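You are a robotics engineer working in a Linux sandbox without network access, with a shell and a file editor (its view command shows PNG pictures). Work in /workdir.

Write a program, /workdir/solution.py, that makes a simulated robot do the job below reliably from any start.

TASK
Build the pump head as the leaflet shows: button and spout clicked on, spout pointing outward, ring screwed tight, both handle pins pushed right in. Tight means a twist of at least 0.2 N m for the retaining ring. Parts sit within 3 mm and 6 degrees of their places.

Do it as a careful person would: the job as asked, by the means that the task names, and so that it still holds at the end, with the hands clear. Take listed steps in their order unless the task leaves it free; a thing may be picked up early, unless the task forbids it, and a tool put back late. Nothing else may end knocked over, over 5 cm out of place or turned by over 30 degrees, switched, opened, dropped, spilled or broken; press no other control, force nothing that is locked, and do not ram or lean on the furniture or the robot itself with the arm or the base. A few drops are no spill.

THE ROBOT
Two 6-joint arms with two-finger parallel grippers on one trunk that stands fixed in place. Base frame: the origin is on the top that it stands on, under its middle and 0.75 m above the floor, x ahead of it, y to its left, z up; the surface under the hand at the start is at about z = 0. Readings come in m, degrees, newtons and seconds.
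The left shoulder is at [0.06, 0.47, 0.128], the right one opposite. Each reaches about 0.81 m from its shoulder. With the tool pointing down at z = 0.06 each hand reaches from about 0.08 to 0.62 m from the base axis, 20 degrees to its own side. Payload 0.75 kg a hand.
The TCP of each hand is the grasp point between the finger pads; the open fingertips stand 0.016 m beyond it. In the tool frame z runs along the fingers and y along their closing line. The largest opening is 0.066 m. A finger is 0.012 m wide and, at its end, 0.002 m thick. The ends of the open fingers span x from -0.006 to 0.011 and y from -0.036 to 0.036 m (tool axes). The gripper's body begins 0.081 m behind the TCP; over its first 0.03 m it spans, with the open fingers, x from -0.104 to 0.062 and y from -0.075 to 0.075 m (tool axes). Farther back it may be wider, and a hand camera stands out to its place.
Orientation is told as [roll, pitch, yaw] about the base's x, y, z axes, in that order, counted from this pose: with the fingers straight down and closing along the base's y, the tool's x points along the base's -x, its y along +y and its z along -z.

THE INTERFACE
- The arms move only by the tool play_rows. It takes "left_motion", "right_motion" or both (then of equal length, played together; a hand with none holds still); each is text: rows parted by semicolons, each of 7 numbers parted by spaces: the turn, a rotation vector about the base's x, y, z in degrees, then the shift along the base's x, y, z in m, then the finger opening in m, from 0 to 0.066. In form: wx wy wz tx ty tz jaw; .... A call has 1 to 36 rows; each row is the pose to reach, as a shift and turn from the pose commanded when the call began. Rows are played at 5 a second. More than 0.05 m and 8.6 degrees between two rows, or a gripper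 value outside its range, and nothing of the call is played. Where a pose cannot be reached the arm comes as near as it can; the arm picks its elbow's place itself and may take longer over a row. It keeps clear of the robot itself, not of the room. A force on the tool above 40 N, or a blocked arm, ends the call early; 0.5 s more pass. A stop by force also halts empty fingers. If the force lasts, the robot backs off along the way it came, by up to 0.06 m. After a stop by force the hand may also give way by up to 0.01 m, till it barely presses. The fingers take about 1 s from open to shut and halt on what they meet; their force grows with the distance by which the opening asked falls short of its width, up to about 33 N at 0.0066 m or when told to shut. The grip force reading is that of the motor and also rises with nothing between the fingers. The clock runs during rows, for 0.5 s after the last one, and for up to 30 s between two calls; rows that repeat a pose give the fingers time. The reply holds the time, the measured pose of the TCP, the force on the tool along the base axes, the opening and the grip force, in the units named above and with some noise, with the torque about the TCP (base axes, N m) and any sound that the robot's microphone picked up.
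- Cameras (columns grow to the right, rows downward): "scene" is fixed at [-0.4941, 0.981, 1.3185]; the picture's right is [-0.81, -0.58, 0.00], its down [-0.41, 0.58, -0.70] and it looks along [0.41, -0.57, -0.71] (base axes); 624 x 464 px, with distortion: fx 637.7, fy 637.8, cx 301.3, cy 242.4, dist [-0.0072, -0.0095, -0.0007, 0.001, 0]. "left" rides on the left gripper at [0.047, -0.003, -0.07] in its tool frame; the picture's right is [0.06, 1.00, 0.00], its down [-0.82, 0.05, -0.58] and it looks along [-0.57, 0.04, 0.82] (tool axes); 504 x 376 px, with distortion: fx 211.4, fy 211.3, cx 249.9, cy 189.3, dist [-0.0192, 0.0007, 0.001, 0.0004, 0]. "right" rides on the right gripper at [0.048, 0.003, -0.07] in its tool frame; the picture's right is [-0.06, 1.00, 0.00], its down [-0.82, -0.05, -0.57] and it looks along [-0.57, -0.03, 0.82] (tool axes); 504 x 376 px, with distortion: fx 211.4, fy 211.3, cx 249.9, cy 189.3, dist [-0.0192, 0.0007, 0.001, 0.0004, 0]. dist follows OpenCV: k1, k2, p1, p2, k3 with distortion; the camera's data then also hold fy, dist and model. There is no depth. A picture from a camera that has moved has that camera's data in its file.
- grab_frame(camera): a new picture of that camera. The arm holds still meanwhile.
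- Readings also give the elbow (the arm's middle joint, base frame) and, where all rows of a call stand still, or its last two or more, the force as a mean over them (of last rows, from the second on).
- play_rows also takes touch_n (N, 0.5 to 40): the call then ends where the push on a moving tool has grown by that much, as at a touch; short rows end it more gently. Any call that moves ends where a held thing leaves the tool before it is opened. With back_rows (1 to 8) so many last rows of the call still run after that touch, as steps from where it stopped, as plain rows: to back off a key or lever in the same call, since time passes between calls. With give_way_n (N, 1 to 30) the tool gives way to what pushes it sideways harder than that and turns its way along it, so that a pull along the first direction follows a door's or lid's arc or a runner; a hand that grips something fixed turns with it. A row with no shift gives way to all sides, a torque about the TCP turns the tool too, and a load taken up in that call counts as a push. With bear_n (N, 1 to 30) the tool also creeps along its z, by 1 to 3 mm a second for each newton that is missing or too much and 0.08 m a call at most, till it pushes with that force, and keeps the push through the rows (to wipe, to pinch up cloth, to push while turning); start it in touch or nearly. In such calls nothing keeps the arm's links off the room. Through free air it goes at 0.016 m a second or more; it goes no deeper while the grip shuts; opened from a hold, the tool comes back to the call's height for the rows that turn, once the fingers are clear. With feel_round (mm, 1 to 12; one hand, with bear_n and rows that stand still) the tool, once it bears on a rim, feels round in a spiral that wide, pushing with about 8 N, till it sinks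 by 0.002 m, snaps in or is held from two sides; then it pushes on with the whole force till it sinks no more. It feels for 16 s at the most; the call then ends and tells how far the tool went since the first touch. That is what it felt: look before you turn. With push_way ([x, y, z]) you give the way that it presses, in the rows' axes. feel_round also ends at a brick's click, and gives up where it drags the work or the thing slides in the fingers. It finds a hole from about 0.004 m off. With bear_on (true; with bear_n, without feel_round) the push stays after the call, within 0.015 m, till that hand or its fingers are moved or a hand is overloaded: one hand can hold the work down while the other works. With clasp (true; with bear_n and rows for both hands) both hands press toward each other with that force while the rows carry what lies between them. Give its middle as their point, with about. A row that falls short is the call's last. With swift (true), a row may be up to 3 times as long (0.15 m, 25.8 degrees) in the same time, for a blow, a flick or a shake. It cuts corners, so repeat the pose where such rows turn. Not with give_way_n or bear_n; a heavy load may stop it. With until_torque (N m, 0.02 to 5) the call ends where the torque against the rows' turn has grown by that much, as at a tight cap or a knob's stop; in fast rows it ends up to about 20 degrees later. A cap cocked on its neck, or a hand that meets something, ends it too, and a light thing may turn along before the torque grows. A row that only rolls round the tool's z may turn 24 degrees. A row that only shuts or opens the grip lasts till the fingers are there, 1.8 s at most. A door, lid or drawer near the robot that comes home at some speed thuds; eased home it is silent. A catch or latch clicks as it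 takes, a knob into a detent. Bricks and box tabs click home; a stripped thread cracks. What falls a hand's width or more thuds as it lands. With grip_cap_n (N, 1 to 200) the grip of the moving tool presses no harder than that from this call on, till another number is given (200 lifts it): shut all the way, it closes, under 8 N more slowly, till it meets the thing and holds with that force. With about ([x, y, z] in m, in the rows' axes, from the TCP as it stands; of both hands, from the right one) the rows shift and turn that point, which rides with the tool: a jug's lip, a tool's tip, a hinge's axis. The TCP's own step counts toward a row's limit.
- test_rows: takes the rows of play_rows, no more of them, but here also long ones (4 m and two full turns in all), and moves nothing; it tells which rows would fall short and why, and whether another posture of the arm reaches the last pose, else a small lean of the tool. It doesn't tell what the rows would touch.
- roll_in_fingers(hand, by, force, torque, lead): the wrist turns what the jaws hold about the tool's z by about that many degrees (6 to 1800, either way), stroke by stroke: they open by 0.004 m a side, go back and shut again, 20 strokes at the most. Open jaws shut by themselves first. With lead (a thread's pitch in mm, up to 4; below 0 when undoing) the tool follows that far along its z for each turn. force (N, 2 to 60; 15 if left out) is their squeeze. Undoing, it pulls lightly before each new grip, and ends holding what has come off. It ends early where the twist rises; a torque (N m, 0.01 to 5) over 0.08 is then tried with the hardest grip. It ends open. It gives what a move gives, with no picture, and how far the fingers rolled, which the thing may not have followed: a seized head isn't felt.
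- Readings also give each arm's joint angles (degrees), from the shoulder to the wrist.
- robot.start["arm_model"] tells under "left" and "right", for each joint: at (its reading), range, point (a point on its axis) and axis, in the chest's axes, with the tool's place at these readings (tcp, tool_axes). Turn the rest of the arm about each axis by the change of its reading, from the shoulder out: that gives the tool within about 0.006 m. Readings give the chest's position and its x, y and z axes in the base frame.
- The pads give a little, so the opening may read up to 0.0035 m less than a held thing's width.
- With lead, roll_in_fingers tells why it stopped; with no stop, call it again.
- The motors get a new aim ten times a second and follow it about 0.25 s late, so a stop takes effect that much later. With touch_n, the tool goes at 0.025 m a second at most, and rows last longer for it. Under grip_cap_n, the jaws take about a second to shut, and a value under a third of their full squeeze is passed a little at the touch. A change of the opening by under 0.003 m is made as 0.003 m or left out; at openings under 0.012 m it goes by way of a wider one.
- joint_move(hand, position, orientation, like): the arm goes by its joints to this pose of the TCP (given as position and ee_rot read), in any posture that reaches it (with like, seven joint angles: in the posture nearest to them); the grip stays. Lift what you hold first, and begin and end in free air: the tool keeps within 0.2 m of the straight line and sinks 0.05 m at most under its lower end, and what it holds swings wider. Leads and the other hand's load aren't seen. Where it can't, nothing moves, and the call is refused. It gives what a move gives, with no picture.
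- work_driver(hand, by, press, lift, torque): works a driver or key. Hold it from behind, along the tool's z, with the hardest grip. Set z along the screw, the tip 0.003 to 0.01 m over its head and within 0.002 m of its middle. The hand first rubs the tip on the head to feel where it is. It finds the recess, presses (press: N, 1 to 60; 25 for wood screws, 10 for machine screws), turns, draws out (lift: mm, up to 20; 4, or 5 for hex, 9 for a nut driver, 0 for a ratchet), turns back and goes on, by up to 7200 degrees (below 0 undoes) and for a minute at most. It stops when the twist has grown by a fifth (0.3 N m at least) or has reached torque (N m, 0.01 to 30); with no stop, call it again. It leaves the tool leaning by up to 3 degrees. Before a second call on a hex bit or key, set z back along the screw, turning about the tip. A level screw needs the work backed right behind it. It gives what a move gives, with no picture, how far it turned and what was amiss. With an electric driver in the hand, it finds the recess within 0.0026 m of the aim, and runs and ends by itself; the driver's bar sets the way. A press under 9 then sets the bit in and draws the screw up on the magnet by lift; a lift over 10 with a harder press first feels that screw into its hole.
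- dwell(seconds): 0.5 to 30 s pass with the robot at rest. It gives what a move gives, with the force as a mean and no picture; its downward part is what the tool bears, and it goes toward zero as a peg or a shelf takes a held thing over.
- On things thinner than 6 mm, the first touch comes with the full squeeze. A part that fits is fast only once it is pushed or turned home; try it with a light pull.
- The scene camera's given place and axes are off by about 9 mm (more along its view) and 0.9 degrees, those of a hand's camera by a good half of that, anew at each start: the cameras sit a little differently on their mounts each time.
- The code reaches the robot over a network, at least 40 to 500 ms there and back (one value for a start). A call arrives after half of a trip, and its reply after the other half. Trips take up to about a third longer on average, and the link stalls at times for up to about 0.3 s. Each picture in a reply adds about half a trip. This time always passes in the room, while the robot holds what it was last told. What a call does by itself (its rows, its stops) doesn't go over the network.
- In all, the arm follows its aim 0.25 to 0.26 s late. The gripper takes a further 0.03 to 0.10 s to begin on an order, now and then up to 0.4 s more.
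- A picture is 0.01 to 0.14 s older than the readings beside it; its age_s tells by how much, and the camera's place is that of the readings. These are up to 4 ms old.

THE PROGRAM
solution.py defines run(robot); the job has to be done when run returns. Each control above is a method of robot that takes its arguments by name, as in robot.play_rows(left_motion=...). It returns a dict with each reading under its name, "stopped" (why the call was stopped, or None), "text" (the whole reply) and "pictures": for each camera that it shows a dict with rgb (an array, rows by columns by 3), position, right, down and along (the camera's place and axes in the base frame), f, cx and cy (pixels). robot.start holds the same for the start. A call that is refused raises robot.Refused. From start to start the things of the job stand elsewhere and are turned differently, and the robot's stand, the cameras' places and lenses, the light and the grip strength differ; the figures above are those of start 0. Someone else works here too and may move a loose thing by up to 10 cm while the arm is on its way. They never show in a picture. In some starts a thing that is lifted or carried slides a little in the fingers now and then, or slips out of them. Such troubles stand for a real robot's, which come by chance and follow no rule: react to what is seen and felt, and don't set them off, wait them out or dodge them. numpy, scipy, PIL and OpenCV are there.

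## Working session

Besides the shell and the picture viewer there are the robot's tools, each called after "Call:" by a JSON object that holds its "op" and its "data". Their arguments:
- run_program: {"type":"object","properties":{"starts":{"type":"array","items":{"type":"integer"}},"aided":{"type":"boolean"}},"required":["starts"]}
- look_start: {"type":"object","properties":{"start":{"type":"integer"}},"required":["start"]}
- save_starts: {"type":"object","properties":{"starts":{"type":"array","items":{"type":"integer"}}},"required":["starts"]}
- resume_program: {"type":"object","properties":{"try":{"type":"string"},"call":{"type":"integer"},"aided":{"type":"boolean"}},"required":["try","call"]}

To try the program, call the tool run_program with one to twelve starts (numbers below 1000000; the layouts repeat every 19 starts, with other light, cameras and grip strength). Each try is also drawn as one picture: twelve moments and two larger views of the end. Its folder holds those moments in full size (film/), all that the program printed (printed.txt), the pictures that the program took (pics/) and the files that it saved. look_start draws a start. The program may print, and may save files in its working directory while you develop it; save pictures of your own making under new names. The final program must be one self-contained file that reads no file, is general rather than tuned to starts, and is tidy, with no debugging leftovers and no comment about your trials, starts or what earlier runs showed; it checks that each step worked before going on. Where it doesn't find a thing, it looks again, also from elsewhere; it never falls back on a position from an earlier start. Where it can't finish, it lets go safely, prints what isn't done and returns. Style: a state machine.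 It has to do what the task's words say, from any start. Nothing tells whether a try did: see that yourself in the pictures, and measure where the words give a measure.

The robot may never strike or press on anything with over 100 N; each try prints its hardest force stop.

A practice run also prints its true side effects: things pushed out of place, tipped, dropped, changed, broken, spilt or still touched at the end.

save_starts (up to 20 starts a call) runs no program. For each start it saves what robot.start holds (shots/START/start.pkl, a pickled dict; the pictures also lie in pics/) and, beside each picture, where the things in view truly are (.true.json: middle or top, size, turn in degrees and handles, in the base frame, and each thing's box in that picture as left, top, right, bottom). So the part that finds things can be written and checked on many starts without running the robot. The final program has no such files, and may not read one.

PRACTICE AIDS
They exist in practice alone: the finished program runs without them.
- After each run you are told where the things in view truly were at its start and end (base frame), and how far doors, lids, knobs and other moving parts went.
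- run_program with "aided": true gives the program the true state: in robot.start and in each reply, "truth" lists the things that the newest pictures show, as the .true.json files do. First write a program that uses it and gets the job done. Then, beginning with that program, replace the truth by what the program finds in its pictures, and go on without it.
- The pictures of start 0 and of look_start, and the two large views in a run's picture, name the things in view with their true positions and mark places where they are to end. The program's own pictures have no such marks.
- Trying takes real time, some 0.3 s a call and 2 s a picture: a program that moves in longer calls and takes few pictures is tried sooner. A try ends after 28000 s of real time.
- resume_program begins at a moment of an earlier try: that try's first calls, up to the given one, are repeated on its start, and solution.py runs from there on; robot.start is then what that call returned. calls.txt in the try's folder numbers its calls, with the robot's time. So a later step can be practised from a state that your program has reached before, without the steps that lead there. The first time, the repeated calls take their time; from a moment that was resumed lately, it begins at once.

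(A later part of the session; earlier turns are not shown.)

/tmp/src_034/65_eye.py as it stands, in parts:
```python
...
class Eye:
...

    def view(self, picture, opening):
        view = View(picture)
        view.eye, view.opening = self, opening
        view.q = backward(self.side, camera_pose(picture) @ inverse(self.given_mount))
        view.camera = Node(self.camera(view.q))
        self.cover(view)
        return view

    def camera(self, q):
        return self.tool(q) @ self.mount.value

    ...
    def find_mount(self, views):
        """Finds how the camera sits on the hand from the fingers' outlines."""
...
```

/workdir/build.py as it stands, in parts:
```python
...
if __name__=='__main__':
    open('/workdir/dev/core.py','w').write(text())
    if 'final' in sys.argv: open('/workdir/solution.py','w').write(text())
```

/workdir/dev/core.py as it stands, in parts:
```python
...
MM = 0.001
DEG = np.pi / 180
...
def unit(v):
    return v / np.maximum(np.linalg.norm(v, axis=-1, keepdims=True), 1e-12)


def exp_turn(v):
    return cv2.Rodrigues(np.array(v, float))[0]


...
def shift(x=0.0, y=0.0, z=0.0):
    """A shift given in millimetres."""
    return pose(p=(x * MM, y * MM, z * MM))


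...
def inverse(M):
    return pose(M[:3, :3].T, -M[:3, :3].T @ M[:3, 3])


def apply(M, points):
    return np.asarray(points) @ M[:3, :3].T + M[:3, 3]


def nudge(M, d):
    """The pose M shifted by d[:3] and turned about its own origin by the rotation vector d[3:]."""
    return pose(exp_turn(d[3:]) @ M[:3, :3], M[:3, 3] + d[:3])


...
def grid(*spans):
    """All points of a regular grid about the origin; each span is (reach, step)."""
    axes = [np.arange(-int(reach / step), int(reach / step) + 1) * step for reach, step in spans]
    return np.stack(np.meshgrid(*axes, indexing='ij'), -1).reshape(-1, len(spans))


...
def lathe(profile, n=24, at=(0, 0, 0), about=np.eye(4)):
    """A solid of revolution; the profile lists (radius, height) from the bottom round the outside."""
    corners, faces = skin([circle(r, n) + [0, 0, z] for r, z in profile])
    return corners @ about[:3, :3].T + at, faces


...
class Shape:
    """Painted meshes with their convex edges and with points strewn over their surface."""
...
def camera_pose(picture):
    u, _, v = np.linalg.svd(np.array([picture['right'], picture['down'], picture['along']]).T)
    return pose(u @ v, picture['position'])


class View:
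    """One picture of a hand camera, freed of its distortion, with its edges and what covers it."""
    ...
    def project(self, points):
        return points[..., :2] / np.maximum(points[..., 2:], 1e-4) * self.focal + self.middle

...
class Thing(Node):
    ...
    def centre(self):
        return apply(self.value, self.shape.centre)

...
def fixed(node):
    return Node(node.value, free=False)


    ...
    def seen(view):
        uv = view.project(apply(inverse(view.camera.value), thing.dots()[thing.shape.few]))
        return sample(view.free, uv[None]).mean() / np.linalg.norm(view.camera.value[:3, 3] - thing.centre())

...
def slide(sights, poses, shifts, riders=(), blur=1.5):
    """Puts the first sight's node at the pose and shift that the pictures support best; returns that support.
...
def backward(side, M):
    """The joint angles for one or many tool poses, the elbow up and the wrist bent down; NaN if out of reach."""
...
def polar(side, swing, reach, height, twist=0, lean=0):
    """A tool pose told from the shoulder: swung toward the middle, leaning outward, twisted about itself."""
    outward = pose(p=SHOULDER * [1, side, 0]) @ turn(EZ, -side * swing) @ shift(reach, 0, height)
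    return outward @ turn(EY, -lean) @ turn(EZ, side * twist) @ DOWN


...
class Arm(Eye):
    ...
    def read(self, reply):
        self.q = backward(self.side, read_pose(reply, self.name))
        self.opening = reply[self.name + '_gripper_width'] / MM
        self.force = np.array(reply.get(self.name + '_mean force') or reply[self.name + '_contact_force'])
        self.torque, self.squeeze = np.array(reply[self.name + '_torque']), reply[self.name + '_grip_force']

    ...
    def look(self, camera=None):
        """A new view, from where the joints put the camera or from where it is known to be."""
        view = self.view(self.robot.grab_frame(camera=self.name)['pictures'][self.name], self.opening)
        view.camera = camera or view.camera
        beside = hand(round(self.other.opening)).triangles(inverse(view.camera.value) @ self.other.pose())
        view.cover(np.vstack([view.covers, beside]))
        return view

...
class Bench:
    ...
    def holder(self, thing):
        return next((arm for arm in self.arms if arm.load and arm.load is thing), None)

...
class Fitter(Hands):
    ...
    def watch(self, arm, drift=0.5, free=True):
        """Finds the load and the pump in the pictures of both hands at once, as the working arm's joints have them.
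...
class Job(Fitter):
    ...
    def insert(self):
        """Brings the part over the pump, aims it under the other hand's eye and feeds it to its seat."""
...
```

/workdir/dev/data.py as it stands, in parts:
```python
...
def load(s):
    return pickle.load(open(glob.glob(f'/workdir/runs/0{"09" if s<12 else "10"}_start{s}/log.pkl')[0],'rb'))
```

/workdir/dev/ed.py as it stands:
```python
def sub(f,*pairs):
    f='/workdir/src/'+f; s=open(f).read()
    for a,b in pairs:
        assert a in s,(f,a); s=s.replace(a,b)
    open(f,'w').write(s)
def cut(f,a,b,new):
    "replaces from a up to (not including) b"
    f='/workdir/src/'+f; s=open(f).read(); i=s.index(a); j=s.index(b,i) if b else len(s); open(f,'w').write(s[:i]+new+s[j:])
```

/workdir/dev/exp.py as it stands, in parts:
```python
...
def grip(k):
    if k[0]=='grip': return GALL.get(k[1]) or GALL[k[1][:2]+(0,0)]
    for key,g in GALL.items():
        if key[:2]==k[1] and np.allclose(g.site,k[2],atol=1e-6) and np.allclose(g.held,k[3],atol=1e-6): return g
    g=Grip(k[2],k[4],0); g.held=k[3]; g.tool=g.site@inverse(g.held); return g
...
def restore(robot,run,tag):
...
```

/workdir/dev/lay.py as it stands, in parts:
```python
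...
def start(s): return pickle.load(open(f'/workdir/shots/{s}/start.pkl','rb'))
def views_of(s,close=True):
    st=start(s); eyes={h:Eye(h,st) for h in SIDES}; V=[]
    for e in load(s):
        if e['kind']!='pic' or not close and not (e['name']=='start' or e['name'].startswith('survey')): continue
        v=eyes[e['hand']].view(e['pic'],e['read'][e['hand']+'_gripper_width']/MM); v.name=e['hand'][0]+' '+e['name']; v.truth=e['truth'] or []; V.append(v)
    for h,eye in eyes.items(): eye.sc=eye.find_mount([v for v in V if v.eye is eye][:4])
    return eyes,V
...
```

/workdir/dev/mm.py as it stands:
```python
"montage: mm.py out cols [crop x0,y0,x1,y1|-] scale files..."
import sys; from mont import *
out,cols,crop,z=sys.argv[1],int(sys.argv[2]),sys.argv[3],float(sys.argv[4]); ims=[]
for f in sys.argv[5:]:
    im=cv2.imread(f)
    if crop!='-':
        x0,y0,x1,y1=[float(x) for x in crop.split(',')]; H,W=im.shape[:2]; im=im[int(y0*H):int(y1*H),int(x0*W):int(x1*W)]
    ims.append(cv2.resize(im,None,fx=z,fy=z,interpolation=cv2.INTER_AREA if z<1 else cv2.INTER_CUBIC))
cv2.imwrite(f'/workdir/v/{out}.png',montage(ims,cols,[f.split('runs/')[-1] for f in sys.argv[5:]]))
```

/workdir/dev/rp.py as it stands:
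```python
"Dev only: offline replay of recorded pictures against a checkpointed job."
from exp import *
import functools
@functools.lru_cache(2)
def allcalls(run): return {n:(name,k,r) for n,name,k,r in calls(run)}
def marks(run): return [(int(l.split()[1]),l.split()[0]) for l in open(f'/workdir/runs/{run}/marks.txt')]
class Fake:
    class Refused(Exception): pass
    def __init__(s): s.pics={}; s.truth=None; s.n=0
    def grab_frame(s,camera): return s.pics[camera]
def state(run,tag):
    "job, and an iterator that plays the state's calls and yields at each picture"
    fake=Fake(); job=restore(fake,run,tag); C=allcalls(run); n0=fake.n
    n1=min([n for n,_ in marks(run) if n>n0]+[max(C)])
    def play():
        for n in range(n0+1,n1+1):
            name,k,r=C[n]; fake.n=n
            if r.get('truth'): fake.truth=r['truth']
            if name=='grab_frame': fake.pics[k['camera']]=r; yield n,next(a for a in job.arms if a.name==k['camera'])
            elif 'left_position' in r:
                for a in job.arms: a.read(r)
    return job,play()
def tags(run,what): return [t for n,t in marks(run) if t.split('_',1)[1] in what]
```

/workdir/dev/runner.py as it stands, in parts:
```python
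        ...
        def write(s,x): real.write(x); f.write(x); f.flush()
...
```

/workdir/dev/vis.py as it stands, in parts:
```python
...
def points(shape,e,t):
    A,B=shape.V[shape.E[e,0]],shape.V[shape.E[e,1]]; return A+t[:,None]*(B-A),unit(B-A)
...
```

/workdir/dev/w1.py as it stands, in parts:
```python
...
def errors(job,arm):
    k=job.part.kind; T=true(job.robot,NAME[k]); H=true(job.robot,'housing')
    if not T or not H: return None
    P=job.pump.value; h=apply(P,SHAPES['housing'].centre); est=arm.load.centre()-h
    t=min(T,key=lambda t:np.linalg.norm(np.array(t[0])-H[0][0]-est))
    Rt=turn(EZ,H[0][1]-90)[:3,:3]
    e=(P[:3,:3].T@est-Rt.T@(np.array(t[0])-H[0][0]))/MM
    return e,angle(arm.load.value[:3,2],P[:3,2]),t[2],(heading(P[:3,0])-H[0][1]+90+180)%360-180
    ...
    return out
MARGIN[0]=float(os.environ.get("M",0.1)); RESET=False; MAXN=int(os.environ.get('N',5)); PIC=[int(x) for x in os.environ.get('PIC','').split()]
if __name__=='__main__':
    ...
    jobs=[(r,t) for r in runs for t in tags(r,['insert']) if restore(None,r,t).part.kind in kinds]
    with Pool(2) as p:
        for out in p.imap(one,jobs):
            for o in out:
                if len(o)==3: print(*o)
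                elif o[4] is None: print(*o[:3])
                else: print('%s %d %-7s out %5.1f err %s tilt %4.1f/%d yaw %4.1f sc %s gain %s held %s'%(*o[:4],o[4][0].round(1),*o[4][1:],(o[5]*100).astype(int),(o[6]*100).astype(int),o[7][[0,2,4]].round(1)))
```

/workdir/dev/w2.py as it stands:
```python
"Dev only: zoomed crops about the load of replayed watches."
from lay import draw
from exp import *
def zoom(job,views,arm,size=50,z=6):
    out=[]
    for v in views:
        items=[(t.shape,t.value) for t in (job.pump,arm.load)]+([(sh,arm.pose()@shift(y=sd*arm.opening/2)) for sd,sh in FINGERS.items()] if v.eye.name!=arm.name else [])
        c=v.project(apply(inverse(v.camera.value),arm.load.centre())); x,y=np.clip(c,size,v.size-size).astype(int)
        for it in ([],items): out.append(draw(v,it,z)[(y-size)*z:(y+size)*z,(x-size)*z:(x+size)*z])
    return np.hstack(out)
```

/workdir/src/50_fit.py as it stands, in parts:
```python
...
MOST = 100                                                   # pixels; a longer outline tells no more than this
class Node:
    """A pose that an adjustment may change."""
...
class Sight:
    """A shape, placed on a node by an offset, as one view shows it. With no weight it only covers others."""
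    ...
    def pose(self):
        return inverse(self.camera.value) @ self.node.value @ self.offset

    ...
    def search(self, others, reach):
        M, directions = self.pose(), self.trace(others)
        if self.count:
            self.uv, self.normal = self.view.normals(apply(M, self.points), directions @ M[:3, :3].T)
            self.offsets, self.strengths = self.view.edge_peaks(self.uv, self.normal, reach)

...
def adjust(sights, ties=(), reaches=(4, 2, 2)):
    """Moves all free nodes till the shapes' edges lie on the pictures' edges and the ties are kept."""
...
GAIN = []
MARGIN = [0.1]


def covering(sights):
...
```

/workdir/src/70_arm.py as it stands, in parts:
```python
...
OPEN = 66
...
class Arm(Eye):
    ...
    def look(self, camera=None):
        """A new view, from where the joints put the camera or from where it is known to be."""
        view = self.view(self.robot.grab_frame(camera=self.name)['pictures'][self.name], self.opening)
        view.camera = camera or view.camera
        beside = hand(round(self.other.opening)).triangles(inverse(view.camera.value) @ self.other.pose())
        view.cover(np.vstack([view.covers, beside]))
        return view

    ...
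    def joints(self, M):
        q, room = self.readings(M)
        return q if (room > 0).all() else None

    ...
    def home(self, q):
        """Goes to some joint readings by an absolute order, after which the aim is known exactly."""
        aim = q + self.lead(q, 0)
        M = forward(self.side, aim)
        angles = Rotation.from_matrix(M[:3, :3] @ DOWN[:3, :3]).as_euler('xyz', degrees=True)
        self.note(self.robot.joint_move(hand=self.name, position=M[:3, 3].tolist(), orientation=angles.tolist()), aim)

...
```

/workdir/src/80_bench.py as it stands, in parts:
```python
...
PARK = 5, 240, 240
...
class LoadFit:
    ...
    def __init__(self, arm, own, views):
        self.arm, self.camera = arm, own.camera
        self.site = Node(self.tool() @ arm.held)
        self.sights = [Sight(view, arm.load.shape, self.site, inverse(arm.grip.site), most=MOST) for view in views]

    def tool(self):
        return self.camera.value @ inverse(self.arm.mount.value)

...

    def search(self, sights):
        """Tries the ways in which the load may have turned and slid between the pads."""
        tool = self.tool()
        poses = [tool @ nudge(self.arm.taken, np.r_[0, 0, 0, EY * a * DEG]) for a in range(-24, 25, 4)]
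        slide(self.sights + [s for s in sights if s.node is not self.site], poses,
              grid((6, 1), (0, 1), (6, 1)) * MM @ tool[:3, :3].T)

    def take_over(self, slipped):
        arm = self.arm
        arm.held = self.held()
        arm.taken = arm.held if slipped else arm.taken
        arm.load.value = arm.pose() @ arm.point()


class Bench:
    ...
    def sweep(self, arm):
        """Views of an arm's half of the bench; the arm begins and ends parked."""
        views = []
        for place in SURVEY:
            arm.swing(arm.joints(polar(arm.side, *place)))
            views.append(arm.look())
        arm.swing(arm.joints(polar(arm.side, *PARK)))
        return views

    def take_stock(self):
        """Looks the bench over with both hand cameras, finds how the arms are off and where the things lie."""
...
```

```bash
cd /workdir/dev; cat > /tmp/e1.py <<'EOF'
import sys; sys.path.insert(0,'/workdir/dev')
from ed import *
sub('65_eye.py',('''    def view(self, picture, opening):
        view = View(picture)
        view.eye, view.opening = self, opening
        view.q = backward(self.side, camera_pose(picture) @ inverse(self.given_mount))
        view.camera = Node(self.camera(view.q))
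''','''    def view(self, picture, q, opening):
        view = View(picture)
        view.eye, view.q, view.opening, view.camera = self, q, opening, Node(self.camera(q))
'''))
sub('70_arm.py',("['pictures'][self.name], self.opening)","['pictures'][self.name], self.q, self.opening)"))
sub('80_bench.py',('''        views = []
        for arm in self.arms:
            arm.home(arm.joints(polar(arm.side, *PARK)))
        for arm in self.arms:
            own = [arm.view(self.robot.start['pictures'][arm.name], OPEN)] + self.sweep(arm)
            arm.find_mount(own)
            views += own
''','''        views = [arm.view(self.robot.start['pictures'][arm.name], arm.q, arm.opening) for arm in self.arms]
        for arm in self.arms:
            arm.home(arm.joints(polar(arm.side, *PARK)))
        for arm in self.arms:
            views += self.sweep(arm)
            arm.find_mount([view for view in views if view.eye is arm])
'''))
EOF
python3 /tmp/e1.py; sed -i "s/v=eyes\[e\['hand'\]\].view(e\['pic'\],/v=eyes[e['hand']].view(e['pic'],backward(SIDES[e['hand']],read_pose(e['read'],e['hand'])),/" lay.py; cd ..; python3 build.py; cd dev; export OMP_NUM_THREADS=1 OPENBLAS_NUM_THREADS=1; M=0.02 N=3 python3 w1.py 034_start0 034_start1 034_start7 034_start10 pin | cut -c1-150
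```

```text
_start0 620 pin     out  33.1 err [-0.6 -1.9 -1.9] tilt 95.7/94 yaw -0.7 sc [44 40 48 35 79 66  0] gain [0 6] held [-0.5 -1.  -6.2]
_start0 623 pin     out  33.0 err [-0.4 -1.8 -2.2] tilt 89.9/89 yaw -1.0 sc [44 49 60 26 74 75  0] gain [0 0] held [-0.6 -0.9 -6.2]
_start0 629 pin     out  26.6 err [-0.9 -1.6 -2.2] tilt 90.4/89 yaw -1.1 sc [45 44 59 33 69 70  0] gain [0 0] held [-0.7 -0.8 -6.2]
_start0 681 pin     out  34.4 err [ 1.4  3.4 -2.4] tilt 96.0/92 yaw -1.2 sc [49 41 47 40 49 62  0] gain [0 6] held [-1.1  0.4 -6.5]
_start0 684 pin     out  46.7 err [ 0.6  2.8 -2.7] tilt 93.9/92 yaw -1.1 sc [47 51 59 34 67 63  0] gain [0 2] held [-1.1  0.5 -4.5]
_start0 690 pin     out  42.7 err [-0.2  2.7 -2.9] tilt 93.8/91 yaw -0.4 sc [47 50 59 39 60 73  0] gain [0 0] held [-1.2  0.5 -4.5]
_start0 763 pin     out  34.1 err [ 0.1  2.7 -0.2] tilt 89.2/84 yaw -0.8 sc [47 59 41 48 45 66  0] gain [0 0] held [0.6 2.1 1.3]
_start0 767 pin     out  44.8 err [ 0.9  3.  -1.3] tilt 85.0/84 yaw -0.9 sc [44 53 50 37 39 75  0] gain [0 3] held [0.8 1.2 5.6]
_start0 778 pin     out  39.2 err [ 3.1  2.9 -2.1] tilt 79.3/84 yaw -1.8 sc [39 46 56 32 28 67  0] gain [0 2] held [ 0.9  0.9 11.1]
_start0 826 pin     out  34.1 err [0.4 1.4 0.7] tilt 89.5/84 yaw -0.7 sc [48 59 42 44 56 67  0] gain [ 0 -2] held [1.  2.4 1.3]
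_start0 829 pin     out  46.9 err [ 0.4  0.9 -0.6] tilt 83.4/84 yaw -0.6 sc [45 53 50 43 63 67  0] gain [0 8] held [1.4 1.2 7.4]
_start0 835 pin     out  42.6 err [ 0.8  0.7 -0.3] tilt 83.3/84 yaw -0.6 sc [44 53 56 41 59 69  0] gain [0 1] held [1.3 1.4 7.4]
_start0 918 pin     out  34.1 err [-0.2  1.7  0.1] tilt 89.6/84 yaw -0.7 sc [44 58 38 48 57 66  0] gain [0 1] held [0.9 2.6 1.4]
_start0 921 pin     out  35.3 err [0.3 1.5 1.5] tilt 98.0/84 yaw -0.8 sc [45 54 48 44 72 65  0] gain [0 2] held [ 1.1  3.  -7.2]
_start0 927 pin     out  30.7 err [-0.2  2.1 -1.3] tilt 83.4/83 yaw -0.7 sc [44 54 53 37 58 64  0] gain [0 4] held [0.9 2.9 7. ]
_start0 1015 pin     out  38.4 err [ 0.8 -0.5  0.9] tilt 84.7/83 yaw -1.4 sc [47 52 30 58 48 62  0] gain [0 4] held [2.8 0.3 5.9]
_start0 1018 pin     out  35.5 err [ 1.   1.2 -1.4] tilt 82.6/84 yaw -1.5 sc [47 48 58 43 64 66  0] gain [ 0 10] held [1.2 2.  8.3]
_start0 1023 pin     out  30.2 err [ 1.   1.7 -2.7] tilt 78.2/84 yaw -1.3 sc [43 44 57 47 60 69  0] gain [0 5] held [ 1.2  2.  12.7]
_start0 1111 pin     out  36.3 err [0.1 1.4 0.6] tilt 86.1/83 yaw -0.9 sc [49 51 37 48 51 61  0] gain [0 2] held [1.2 1.6 4.5]
_start0 1114 pin     out  36.0 err [-0.4  0.7 -1.8] tilt 83.0/84 yaw -1.0 sc [47 51 58 45 63 64  0] gain [0 8] held [1.2 1.9 7.9]
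_start0 1125 pin     out  27.5 err [ 0.2  1.2 -1.3] tilt 89.2/90 yaw -0.4 sc [42 49 54 34 33 67  0] gain [-1  0] held [1.  2.6 8.1]
_start1 588 pin     out  36.6 err [0.7 2.2 1.2] tilt 93.7/90 yaw -0.2 sc [36 61 55 50 69 63  0] gain [0 4] held [ 1.3 -2.2 -3.4]
_start1 591 pin     out  32.9 err [-0.6  0.9 -0.7] tilt 90.1/90 yaw -0.3 sc [32 51 63 53 40 52  0] gain [0 5] held [ 1.9 -3.5  0.2]
_start1 596 pin     out  26.7 err [-0.8  0.5 -0.1] tilt 90.4/90 yaw -0.4 sc [30 54 65 61 42 38  0] gain [-1  0] held [ 1.9 -3.4  0.3]
_start1 637 pin     out  35.9 err [ 0.4 -6.1  1.5] tilt 93.4/92 yaw  0.5 sc [48 14 47 34 85 62  0] gain [ 0 10] held [ 1.4 -0.4 -4. ]
_start1 640 pin     out  30.6 err [-0.4 -5.5  1.9] tilt 93.0/92 yaw  0.5 sc [45 10 53 31 76 84  0] gain [-1  0] held [ 1.4 -0.6 -4.1]
_start1 644 pin     out  25.6 err [-0.1 -4.8  3.1] tilt 94.8/92 yaw  0.5 sc [45 11 46 43 73 87  0] gain [-5  4] held [ 2.  -2.  -5.6]
_start1 700 pin     out  37.0 err [ 0.3 -1.  -0.4] tilt 95.5/92 yaw  1.1 sc [57 44 43 36 83 71  0] gain [ 0 14] held [ 2.   0.1 -6. ]
_start1 703 pin     out  33.6 err [ 0.6 -0.3  0.2] tilt 93.1/89 yaw  1.0 sc [57 44 50 52  0 75  0] gain [0 2] held [ 2.  -0.5 -6.3]
_start1 706 pin     out  26.5 err [ 0.6 -0.2  0.4] tilt 90.7/89 yaw  1.0 sc [55 37 44 59  0 70  0] gain [0 3] held [ 2.1 -0.9 -3.7]
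_start1 725 pin     out  34.3 err [ 0.4 -0.4  0.2] tilt 88.7/89 yaw  0.7 sc [48 41 37 59 63 88  0] gain [ 0 11] held [ 3.  -1.2 -1.7]
_start1 728 pin     out  31.4 err [ 0.5 -0.2  0.2] tilt 89.0/89 yaw  0.7 sc [48 38 41 49 75 68  0] gain [0 0] held [ 2.5 -1.5 -1.7]
_start1 732 pin     out  25.6 err [ 0.5 -0.3 -0.2] tilt 88.7/89 yaw  0.8 sc [45 35 45 50 74 53  0] gain [0 2] held [ 2.1 -1.3 -1.5]
_start7 474 pin     out  38.4 err [ 0.7 -0.1  1.4] tilt 88.5/87 yaw  0.3 sc [57 44 45 52 45 57  0] gain [0 5] held [ 0.7 -0.2  4. ]
_start7 477 pin     out  32.5 err [-0.4 -0.8  0.1] tilt 88.1/87 yaw -0.2 sc [56 26 46 46 38 56  0] gain [ 2 -1] held [ 0.5 -0.3  4.1]
_start7 482 pin     out  27.1 err [ 0.2 -0.3  0.7] tilt 87.8/86 yaw -0.8 sc [51 26 52 32 38 35  0] gain [1 0] held [ 0.7 -0.4  4.1]
_start7 560 pin     out  31.9 err [-1.7  0.7  1. ] tilt 92.3/89 yaw  0.6 sc [46 58 38 66 72 73  0] gain [0 6] held [ 0.6  1.6 -3. ]
_start7 563 pin     out  32.2 err [-0.8  0.9  0. ] tilt 87.7/89 yaw  0.6 sc [44 48 43 49 46 64  0] gain [0 2] held [-0.1  1.   2. ]
_start7 568 pin     out  26.4 err [-0.6  0.5  0. ] tilt 87.4/89 yaw  0.5 sc [42 44 50 40 53 53  0] gain [0 0] held [-0.1  1.5  2. ]
start10 455 pin     out  32.3 err [0.6 4.7 3.5] tilt 89.7/98 yaw  0.7 sc [51 55 40 20 81 73  0] gain [0 1] held [-0.5  0.1 -0.2]
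start10 458 pin     out  32.2 err [0.3 2.4 2.2] tilt 93.5/98 yaw  0.5 sc [49 44 53 27 81 75  0] gain [0 6] held [-2.8  2.4 -4.2]
start10 462 pin     out  25.6 err [ 0.3 -0.2  0.6] tilt 99.7/98 yaw  0.5 sc [49 41 54 49 71 76  0] gain [ 0 12] held [ -4.9   5.1 -10.2]
start10 534 pin     out  34.6 err [-0.1  2.   1.8] tilt 85.7/95 yaw  0.2 sc [52 55 40 31 81 57  0] gain [0 6] held [-2.8  2.6  4.1]
start10 537 pin     out  33.0 err [0.6 0.4 0.8] tilt 93.5/95 yaw  0.2 sc [49 47 58 38 69 78  0] gain [ 0 13] held [-3.9  5.  -4. ]
start10 540 pin     out  26.1 err [ 0.1 -0.7 -0.3] tilt 92.2/95 yaw  0.0 sc [47 46 57 41 65 79  0] gain [0 7] held [-5.2  6.1 -3.1]
```

```bash
cd /workdir/dev; export OMP_NUM_THREADS=1 OPENBLAS_NUM_THREADS=1; M=0.02 PIC="629 690 1023 540" N=3 python3 w1.py 034_start0 034_start10 pin >/dev/null; cd ..; python3 dev/mm.py a 1 - 0.8 v/z629.png v/z690.png v/z1023.png v/z540.png
```

```text
(no output)
```

View /workdir/v/a.png

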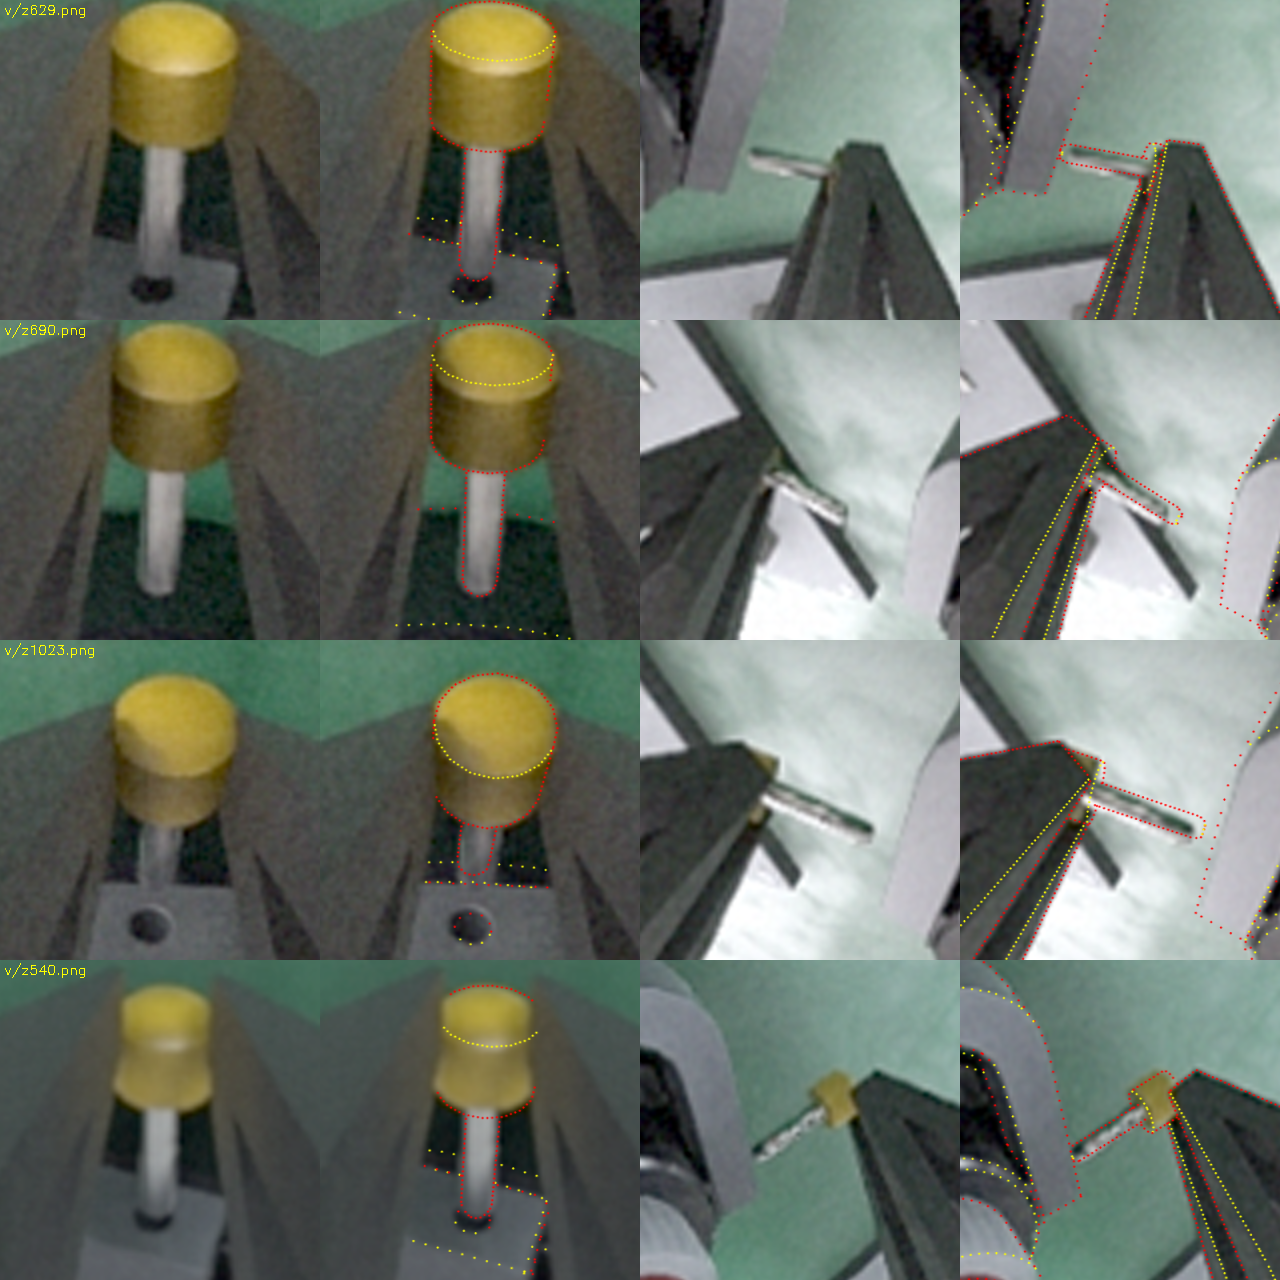

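```bash
cd /workdir/dev; cat > /tmp/e1.py <<'EOF'
import sys; sys.path.insert(0,'/workdir/dev')
from ed import *
cut('80_bench.py','    def search(self, sights):','    def take_over(',
'''    def search(self, sights):
        """Tries the ways in which the load may have turned and slid between the pads, coarsely and then finely."""
        R, sights = self.tool()[:3, :3], self.sights + [s for s in sights if s.node is not self.site]
        self.site.value = self.tool() @ self.arm.taken
        for turns, reach, step, blur in ((range(-24, 25, 4), 6, 1, 1.5), (np.arange(-6, 7, 1.5), 3, 0.33, BLUR[0])):
            poses = [nudge(self.site.value, np.r_[0, 0, 0, R[:, 1] * a * DEG]) for a in turns]
            slide(sights, poses, grid((reach, step), (0, 1), (reach, step)) * MM @ R.T, blur=blur)

''')
sub('80_bench.py',('''        self.sights = [Sight(view, arm.load.shape, self.site, inverse(arm.grip.site), most=MOST) for view in views]
''','''        self.sights = [Sight(view, arm.load.shape, self.site, inverse(arm.grip.site), most=MOST,
                             choose=lambda points, contour: 1 + TIP[0] * (points[:, 2] < 2 * MM) * (arm.load.kind == 'pin')) for view in views]
'''))
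sub('50_fit.py',("MARGIN = [0.1]","MARGIN = [0.1]\nBLUR = [0.7]\nTIP = [2]"))
EOF
python3 /tmp/e1.py; cd ..; python3 build.py; cd dev; python3 - <<'EOF'
s=open('w1.py').read()
s=s.replace('RESET=False;','BLUR[0]=float(os.environ.get("B",0.7)); TIP[0]=float(os.environ.get("T",2)); RESET=False;')
s=s.replace("    with Pool(2) as p:\n","    E=[]\n    with Pool(2) as p:\n").replace("                else: print(","                elif E.append(np.r_[o[4][0],(o[4][1]-o[4][2])]) or not os.environ.get('Q'): print(")
s+="    E=abs(np.array(E)); print(len(E),'med',np.median(E,0),'p80',np.percentile(E,80,0),'p95',np.percentile(E,95,0))\n"
open('w1.py','w').write(s)
EOF
export OMP_NUM_THREADS=1 OPENBLAS_NUM_THREADS=1; for o in "B=0.7 T=0" "B=0.7 T=2" "B=0.5 T=4"; do echo $o; env $o Q=1 M=0.02 N=3 python3 w1.py 034_start{0,1,2,3,4,5,7,10} pin | tail -1; done
```

```text
B=0.7 T=0
119 med [0.65 1.34 1.15 1.89] p80 [1.19 2.61 2.18 4.13] p95 [2.3  3.95 3.19 6.16]
B=0.7 T=2
119 med [0.67 0.99 1.05 1.46] p80 [1.27 2.34 2.03 3.79] p95 [2.27 3.62 3.2  5.98]
B=0.5 T=4
118 med [0.67 0.81 0.9  1.37] p80 [1.33 2.01 2.08 3.61] p95 [2.35 3.69 4.02 7.85]
```

```bash
cd /workdir/dev; export OMP_NUM_THREADS=1 OPENBLAS_NUM_THREADS=1; B=0.6 T=3 M=0.02 N=3 python3 w1.py 034_start{2,3,4,5} pin | cut -c1-140 | awk 'NR%3==0 || /not/' 
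```

```text
_start2 579 pin     out  25.3 err [-2.1 -4.3 -3.8] tilt 91.2/90 yaw -0.0 sc [41 48 65 24 75 71  0] gain [ 0 -2] held [-2.7  0.4 -6. ]
_start2 651 pin     out  27.3 err [-1.4 -2.  -1.9] tilt 91.3/90 yaw  1.0 sc [43 49 61 24  0 72  0] gain [0 0] held [-2.  -0.6 -5.6]
_start2 758 pin     out  44.9 err [-0.7  0.2 -0.9] tilt 90.0/89 yaw  1.1 sc [45 59 56 47 65 75  0] gain [0 0] held [ 1.1 -0.3 -5.2]
_start2 851 pin     out  29.8 err [-0.3  0.6 -0.9] tilt 80.7/82 yaw  0.8 sc [50 57 40 39 67 74  0] gain [0 0] held [-0.7 -0.6 11.3]
_start2 940 pin     out  28.2 err [-0.7  3.5 -3.3] tilt 81.1/83 yaw  2.3 sc [49 57 44 29 69 63  0] gain [0 3] held [-2.5  2.3 11. ]
_start3 577 pin     out  38.5 err [-0.2 -0.  -1.1] tilt 93.2/94 yaw -0.1 sc [35 42 59 44 31 71  0] gain [0 0] held [ 0.6 -1.5 -3.9]
_start3 642 pin     out  28.1 err [-1.1 -1.5 -1.6] tilt 93.8/94 yaw -0.3 sc [37 39 52 35 40 78  0] gain [0 0] held [ 0.2 -0.8 -3.6]
_start3 746 pin     out  39.3 err [-0.5 -0.9 -1.2] tilt 94.2/93 yaw -0.6 sc [33 42 59 39 38 57  0] gain [0 0] held [ 0.7 -1.5 -4.7]
_start3 804 pin     out  31.4 err [-1.2 -0.3 -0.7] tilt 93.8/94 yaw -0.2 sc [40 36 55 32 62 74  0] gain [0 0] held [ 0.6 -1.5 -4.2]
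_start3 838 pin     out  36.1 err [-1.6  0.5 -0.5] tilt 88.3/90 yaw -0.7 sc [45 36 49 41 65 83  0] gain [0 1] held [ 1.8 -3.3 -3. ]
_start3 925 pin     out  30.3 err [-1.7 -1.8 -1.6] tilt 90.4/90 yaw -1.1 sc [33 31 56 20 72 61  0] gain [1 1] held [ 0.4 -1.  -4.4]
_start4 498 pin     out  42.7 err [-0.7  3.1 -3.2] tilt 89.4/88 yaw -0.4 sc [43 48 66 12 81 68  0] gain [1 1] held [ 0.   1.4 -3.8]
_start4 524 pin     out  24.3 err [ 0.4  1.9 -0.4] tilt 89.8/88 yaw -1.1 sc [46 55 44 40 80 69  0] gain [0 4] held [ 0.8  0.1 -4. ]
_start4 568 pin     out  40.0 err [-2.2 -1.  -0.5] tilt 87.8/88 yaw  0.4 sc [43 42 50 49 87 71  0] gain [0 7] held [ 2.3 -0.8 -1.8]
_start4 627 pin     out  45.7 err [-1.1 -0.  -0.4] tilt 88.8/87 yaw  0.1 sc [43 48 63 43 84 70  0] gain [0 8] held [ 1.8  0.  -2.9]
_start4 727 pin     out  33.6 err [-1.2  0.4 -1.5] tilt 87.4/87 yaw -0.5 sc [42 45 66 23 75 64  0] gain [0 4] held [ 0.8  0.7 -1.4]
_start4 798 pin     out  47.8 err [-1.6 -0.5 -1.2] tilt 95.4/94 yaw -1.3 sc [39 56 62 42 60 71  0] gain [ 0 17] held [ 3.2 -0.4 -7. ]
_start4 869 pin     out  34.5 err [ 0.2 -0.3 -0. ] tilt 81.3/81 yaw -0.6 sc [39 46 54 58 43 78  0] gain [0 1] held [ 4.3 -1.1 -3.9]
_start4 961 pin     out  28.6 err [-0.3  1.   0.1] tilt 81.0/82 yaw -0.4 sc [36 39 49 62 61 69  0] gain [0 1] held [ 4.3 -1.1 -4. ]
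_start4 1014 pin     out  36.5 err [ 1.3  1.1 -0.2] tilt 81.0/81 yaw  0.5 sc [35 44 56 61 45 74  0] gain [ 0 24] held [ 4.3 -1.1 -4.1]
_start4 1101 pin     out  37.8 err [1.3 0.1 0.1] tilt 81.1/81 yaw -0.5 sc [40 49 56 71 50 75  0] gain [15  0] held [ 4.2 -0.8 -4.2]
_start4 1155 pin     out  34.6 err [-1.4  0.6  0.5] tilt 79.9/81 yaw -1.4 sc [37 45 52 59 41 75  0] gain [0 0] held [ 4.2 -0.9 -3.1]
_start5 560 pin     out  30.5 err [-1.5 -0.9 -0.6] tilt 89.8/93 yaw  0.2 sc [45 44 59 37 82 71  0] gain [0 7] held [-5.7  6.  -9.2]
034_start5 732 the housing is not where it was
034_start5 796 the housing is not where it was
_start5 864 pin     out  39.7 err [-0.  -0.7 -1.2] tilt 89.2/89 yaw  1.3 sc [32 37 63 13 57 85  0] gain [0 0] held [-0.3 -0.5 -5.5]
```

```bash
cd /workdir/dev; export OMP_NUM_THREADS=1 OPENBLAS_NUM_THREADS=1; B=0.6 T=3 M=0.02 PIC="579 940 498 925" N=3 python3 w1.py 034_start{2,3,4} pin >/dev/null; cd ..; python3 dev/mm.py a 1 - 0.8 v/z579.png v/z940.png v/z498.png v/z925.png
```

```text
(no output)
```

View /workdir/v/a.png

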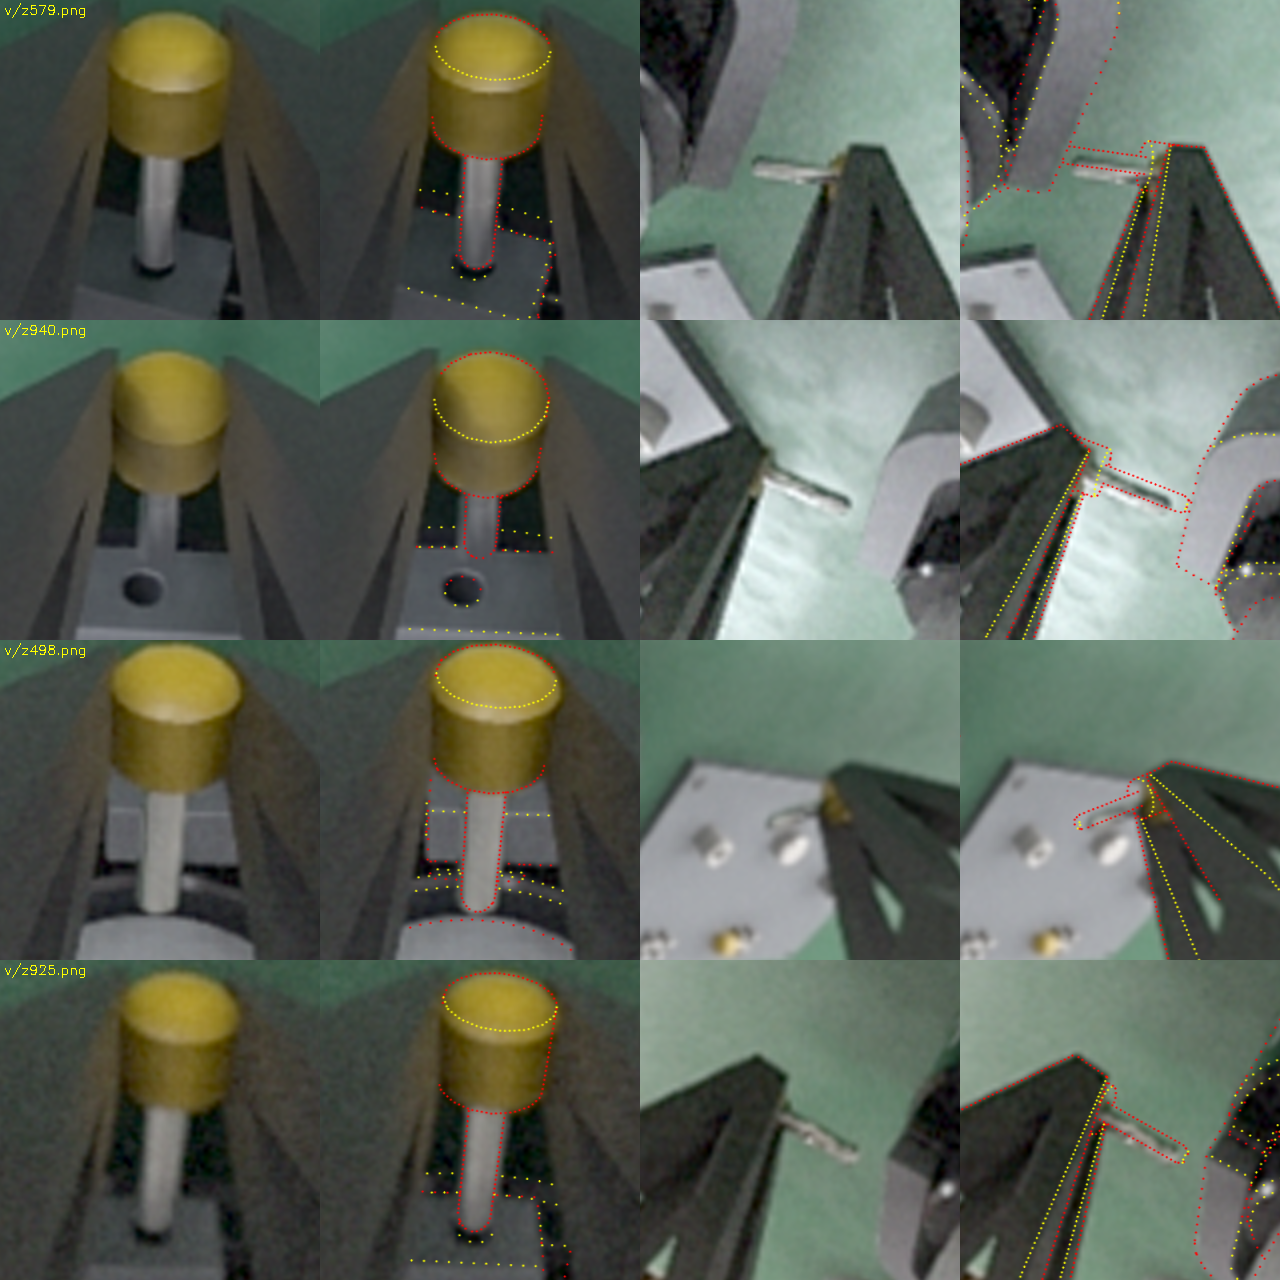

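```bash
cd /workdir/dev; python3 - <<'EOF'
from rp import *
for s in (0,2,3,4):
    C=allcalls(f'034_start{s}'); seen=set()
    for n in sorted(C):
        for t in C[n][2].get('truth') or []:
            if 'pin' in t['name'] and 'ing' not in t['name']:
                key=str(t.get('size'))
                if key not in seen and len(seen)<2: seen.add(key); print(s,n,{k:v for k,v in t.items() if k!='box'})
EOF
cd ..; python3 - <<'EOF'
import sys; sys.path.insert(0,'/workdir/dev')
from rp import *
ims=[]
for run,ns in (('034_start2',None),('034_start4',None),('034_start0',None)):
    C=allcalls(run); L=open(f'/workdir/runs/{run}/log.txt').read()
    m=[n for n,t in marks(run) if t.endswith('fetch')]
    for t in tags(run,['fetch']):
        job,it=state(run,t)
        if job.part.kind=='pin' and not job.holder(job.part):
            k=0
            for n,a in it:
                k+=1
                if k in(2,3):
                    v=a.look(); P=job.part.centre() if k==2 else apply(a.pose(),[0,0,0.012])
                    c=v.project(apply(inverse(v.camera.value),P)); ims.append(cv2.resize(cv2.getRectSubPix((255*(v.rgb[...,::-1]/255)**.6).astype(np.uint8),(70,100),(float(c[0]),float(c[1]+12*(k==3)))),None,fx=4,fy=4,interpolation=cv2.INTER_CUBIC))
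            break
cv2.imwrite('/workdir/v/a.png',np.hstack(ims))
EOF
```

```text
0 1 {'name': 'handle pin', 'centre': [0.316, 0.246, 0.016], 'size': [0.013, 0.013, 0.035], 'yaw': 93.0, 'tilt': 91, 'foot_top_z': [0.01, 0.023]}
2 1 {'name': 'handle pin', 'centre': [0.366, 0.246, 0.016], 'size': [0.013, 0.013, 0.035], 'yaw': 93.0, 'tilt': 91, 'foot_top_z': [0.01, 0.023]}
3 1 {'name': 'handle pin', 'centre': [0.266, 0.296, 0.016], 'size': [0.013, 0.013, 0.035], 'yaw': 93.0, 'tilt': 91, 'foot_top_z': [0.01, 0.023]}
4 1 {'name': 'handle pin', 'centre': [0.366, 0.246, 0.016], 'size': [0.013, 0.013, 0.035], 'yaw': 93.0, 'tilt': 91, 'foot_top_z': [0.01, 0.023]}
```

View /workdir/v/a.png

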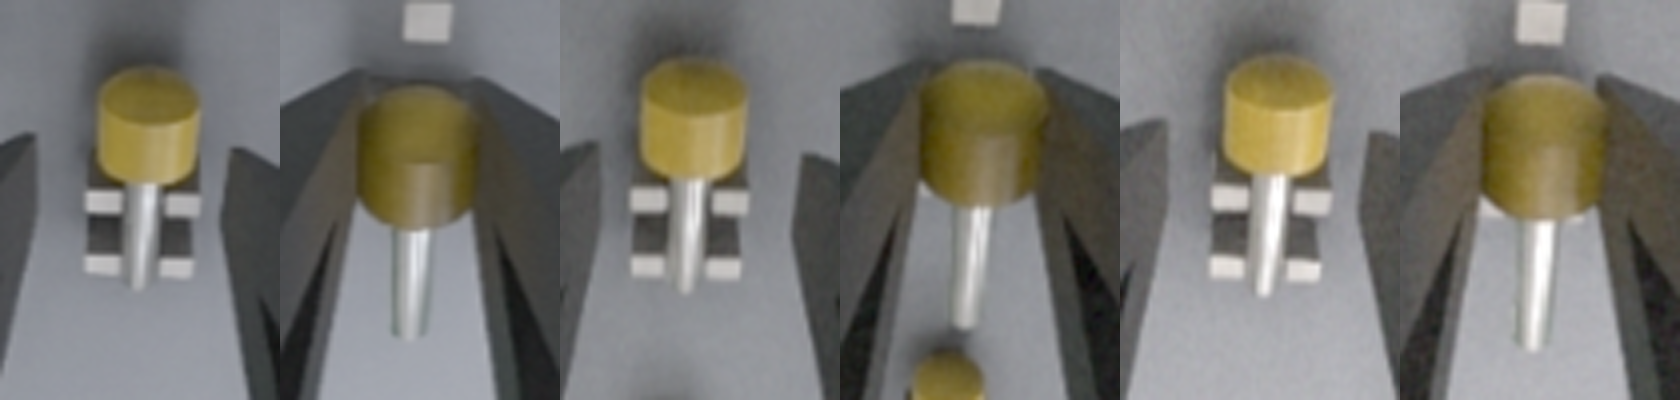

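```bash
cd /workdir/dev; export OMP_NUM_THREADS=1 OPENBLAS_NUM_THREADS=1; cat > w5.py <<'EOF'
from w1 import *
def collect(a):
    run,t=a; job,it=state(run,t); arm=job.option.arm; out=[]; last=None; count=0
    if not arm.load: return out
    job.lookout=None
    for n,a in it:
        try:
            if a is arm.other and last==(n-1,arm):
                if count==0: job.fit(job.pump,[a.look()],25,turns=range(-6,7,2))
                vs=job.watch(arm,[6,1.5,0.5][min(count,2)]); count+=1; e=errors(job,arm)
                if count==2 and e and min(job.scores[:2])>0.35:
                    M=arm.load.value; c=arm.load.centre()-job.pump.value[:3,:3]@e[0]*MM
                    ax=unit(np.cross(EZ,M[:3,2])); R=exp_turn(ax*(e[2]-e[1])*DEG)@M[:3,:3]
                    out.append((vs,pose(R,c)@shift(z=-17.5),arm.pose(),arm.opening,job.pump.value,job.pump.shape,n)); break
        except Trouble as e: break
        last=n,a
    for o in out:
        for v in o[0]: v.eye=None
    return out
MARGIN[0]=0.02
jobs=[(r,t) for r in ['034_start%d'%s for s in (0,1,2,3,4,5,7,10)] for t in tags(r,['insert']) if restore(None,r,t).part.kind=='pin']
with Pool(2) as p: D=sum(p.map(collect,jobs),[])
pickle.dump(D,open('/tmp/pins.pkl','wb')); print(len(D))
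EOF
python3 w5.py; cat > w6.py <<'EOF'
from w1 import *
D=pickle.load(open('/tmp/pins.pkl','rb'))
names='r tipr tipl z0 R z1 dome'.split(); x0=np.array([2.2,1.5,1.5,24,6.3,35,0.05]); step=np.array([.1,.3,.5,.4,.12,.4,.4])
def shape(x):
    r,tr,tl,z0,R,z1,dome=x
    return Shape(steel=[lathe([(tr,0),(r,tl),(r,z0+1)],12)],yellow=[lathe([(R,z0),(R,z1-dome),(R*.6,z1-dome*.35),(R*.1,z1)],16)])
def one(a):
    i,X=a; vs,M,tool,op,P,ps,n=D[i]; out=[]
    for x in X:
        sh=shape(x); node=Node(M@shift(z=17.5))
        S=[Sight(v,sh,node,shift(z=-17.5),camera=fixed(v.camera)) for v in vs]+[Sight(vs[1],f,WORLD,tool@shift(y=sd*op/2),weight=0,camera=fixed(vs[1].camera)) for sd,f in FINGERS.items()]
        adjust(S,[tie(node,node.value.copy(),[.6,.6,.6,.7,.7,1])],(4,2,2)); out.append([S[0].score,S[1].score,*(inverse(M)@node.value)[:3,3]/MM])
    return out
if __name__=='__main__':
  with Pool(2) as p:
    x=x0
    for it in range(7):
        X=[x]+[np.maximum(x+s*step*np.eye(7)[k],0.05) for k in range(7) for s in (1,-1)]
        R=np.array(p.map(one,[(i,X) for i in range(len(D))])).mean(0); sc=R[:,0]+0.5*R[:,1]
        print(x,R[0]); g=(sc[1::2]-sc[2::2]); cur=np.maximum(2*sc[0]-sc[1::2]-sc[2::2],0.002)
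        x=np.maximum(x+step*np.clip(g/2/cur,-1,1),0.05)
EOF
time python3 w6.py
```

```text
36
[ 2.2   1.5   1.5  24.    6.3  35.    0.05] [ 0.45  0.43  0.01  0.03 17.41]
[ 2.3   1.2   1.29 24.4   6.18 34.6   0.45] [ 0.53  0.43  0.09  0.04 17.54]
[ 2.3   1.5   1.47 24.    6.3  34.8   0.25] [ 0.51  0.43  0.06  0.01 17.47]
[ 2.28  1.2   1.25 24.4   6.18 34.4   0.65] [ 0.49  0.43  0.1   0.03 17.55]
[ 2.28  1.5   1.75 24.    6.3  34.8   0.25] [ 0.51  0.42  0.07  0.01 17.46]
[ 2.32  1.2   1.25 24.4   6.18 34.4   0.65] [ 0.5   0.42  0.11  0.01 17.54]
[ 2.27  1.5   1.51 24.    6.3  34.8   0.25] [ 0.51  0.42  0.07  0.   17.47]
real	0m22.712s
user	0m39.700s
sys	0m0.153s
```

```bash
cd /workdir/dev; export OMP_NUM_THREADS=1 OPENBLAS_NUM_THREADS=1; python3 - <<'EOF'
s=open('w6.py').read()
s=s[:s.index("    x=x0\n")]+'''    x=np.array([2.3,1.3,1.3,24.2,6.25,34.8,0.4])
    def ev(X):
        R=np.array(p.map(one,[(i,X) for i in range(len(D))])).mean(0); return R[:,0]+0.5*R[:,1],R
    for it in range(4):
        for k in range(7):
            X=[np.maximum(x+s*step*np.eye(7)[k]*[1.5,1,1,.6][it],0.05) for s in (0,1,-1,2,-2)]; sc,R=ev(X); x=X[sc.argmax()]
        print(x,R[sc.argmax()])
'''
open('w6.py','w').write(s)
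EOF
time python3 w6.py
```

```text
[ 2.3   1.3   2.05 24.2   6.25 34.8   0.4 ] [ 0.54  0.44  0.08  0.02 17.5 ]
[ 2.3   1.3   1.55 24.2   6.25 34.8   0.4 ] [ 0.54  0.44  0.08  0.02 17.49]
[ 2.3   1.3   1.55 24.2   6.25 34.8   0.4 ] [ 0.54  0.44  0.08  0.02 17.49]
[ 2.3   1.3   1.55 24.2   6.18 34.8   0.4 ] [ 0.55  0.44  0.09  0.02 17.51]
real	0m32.526s
user	0m57.674s
sys	0m0.232s
```

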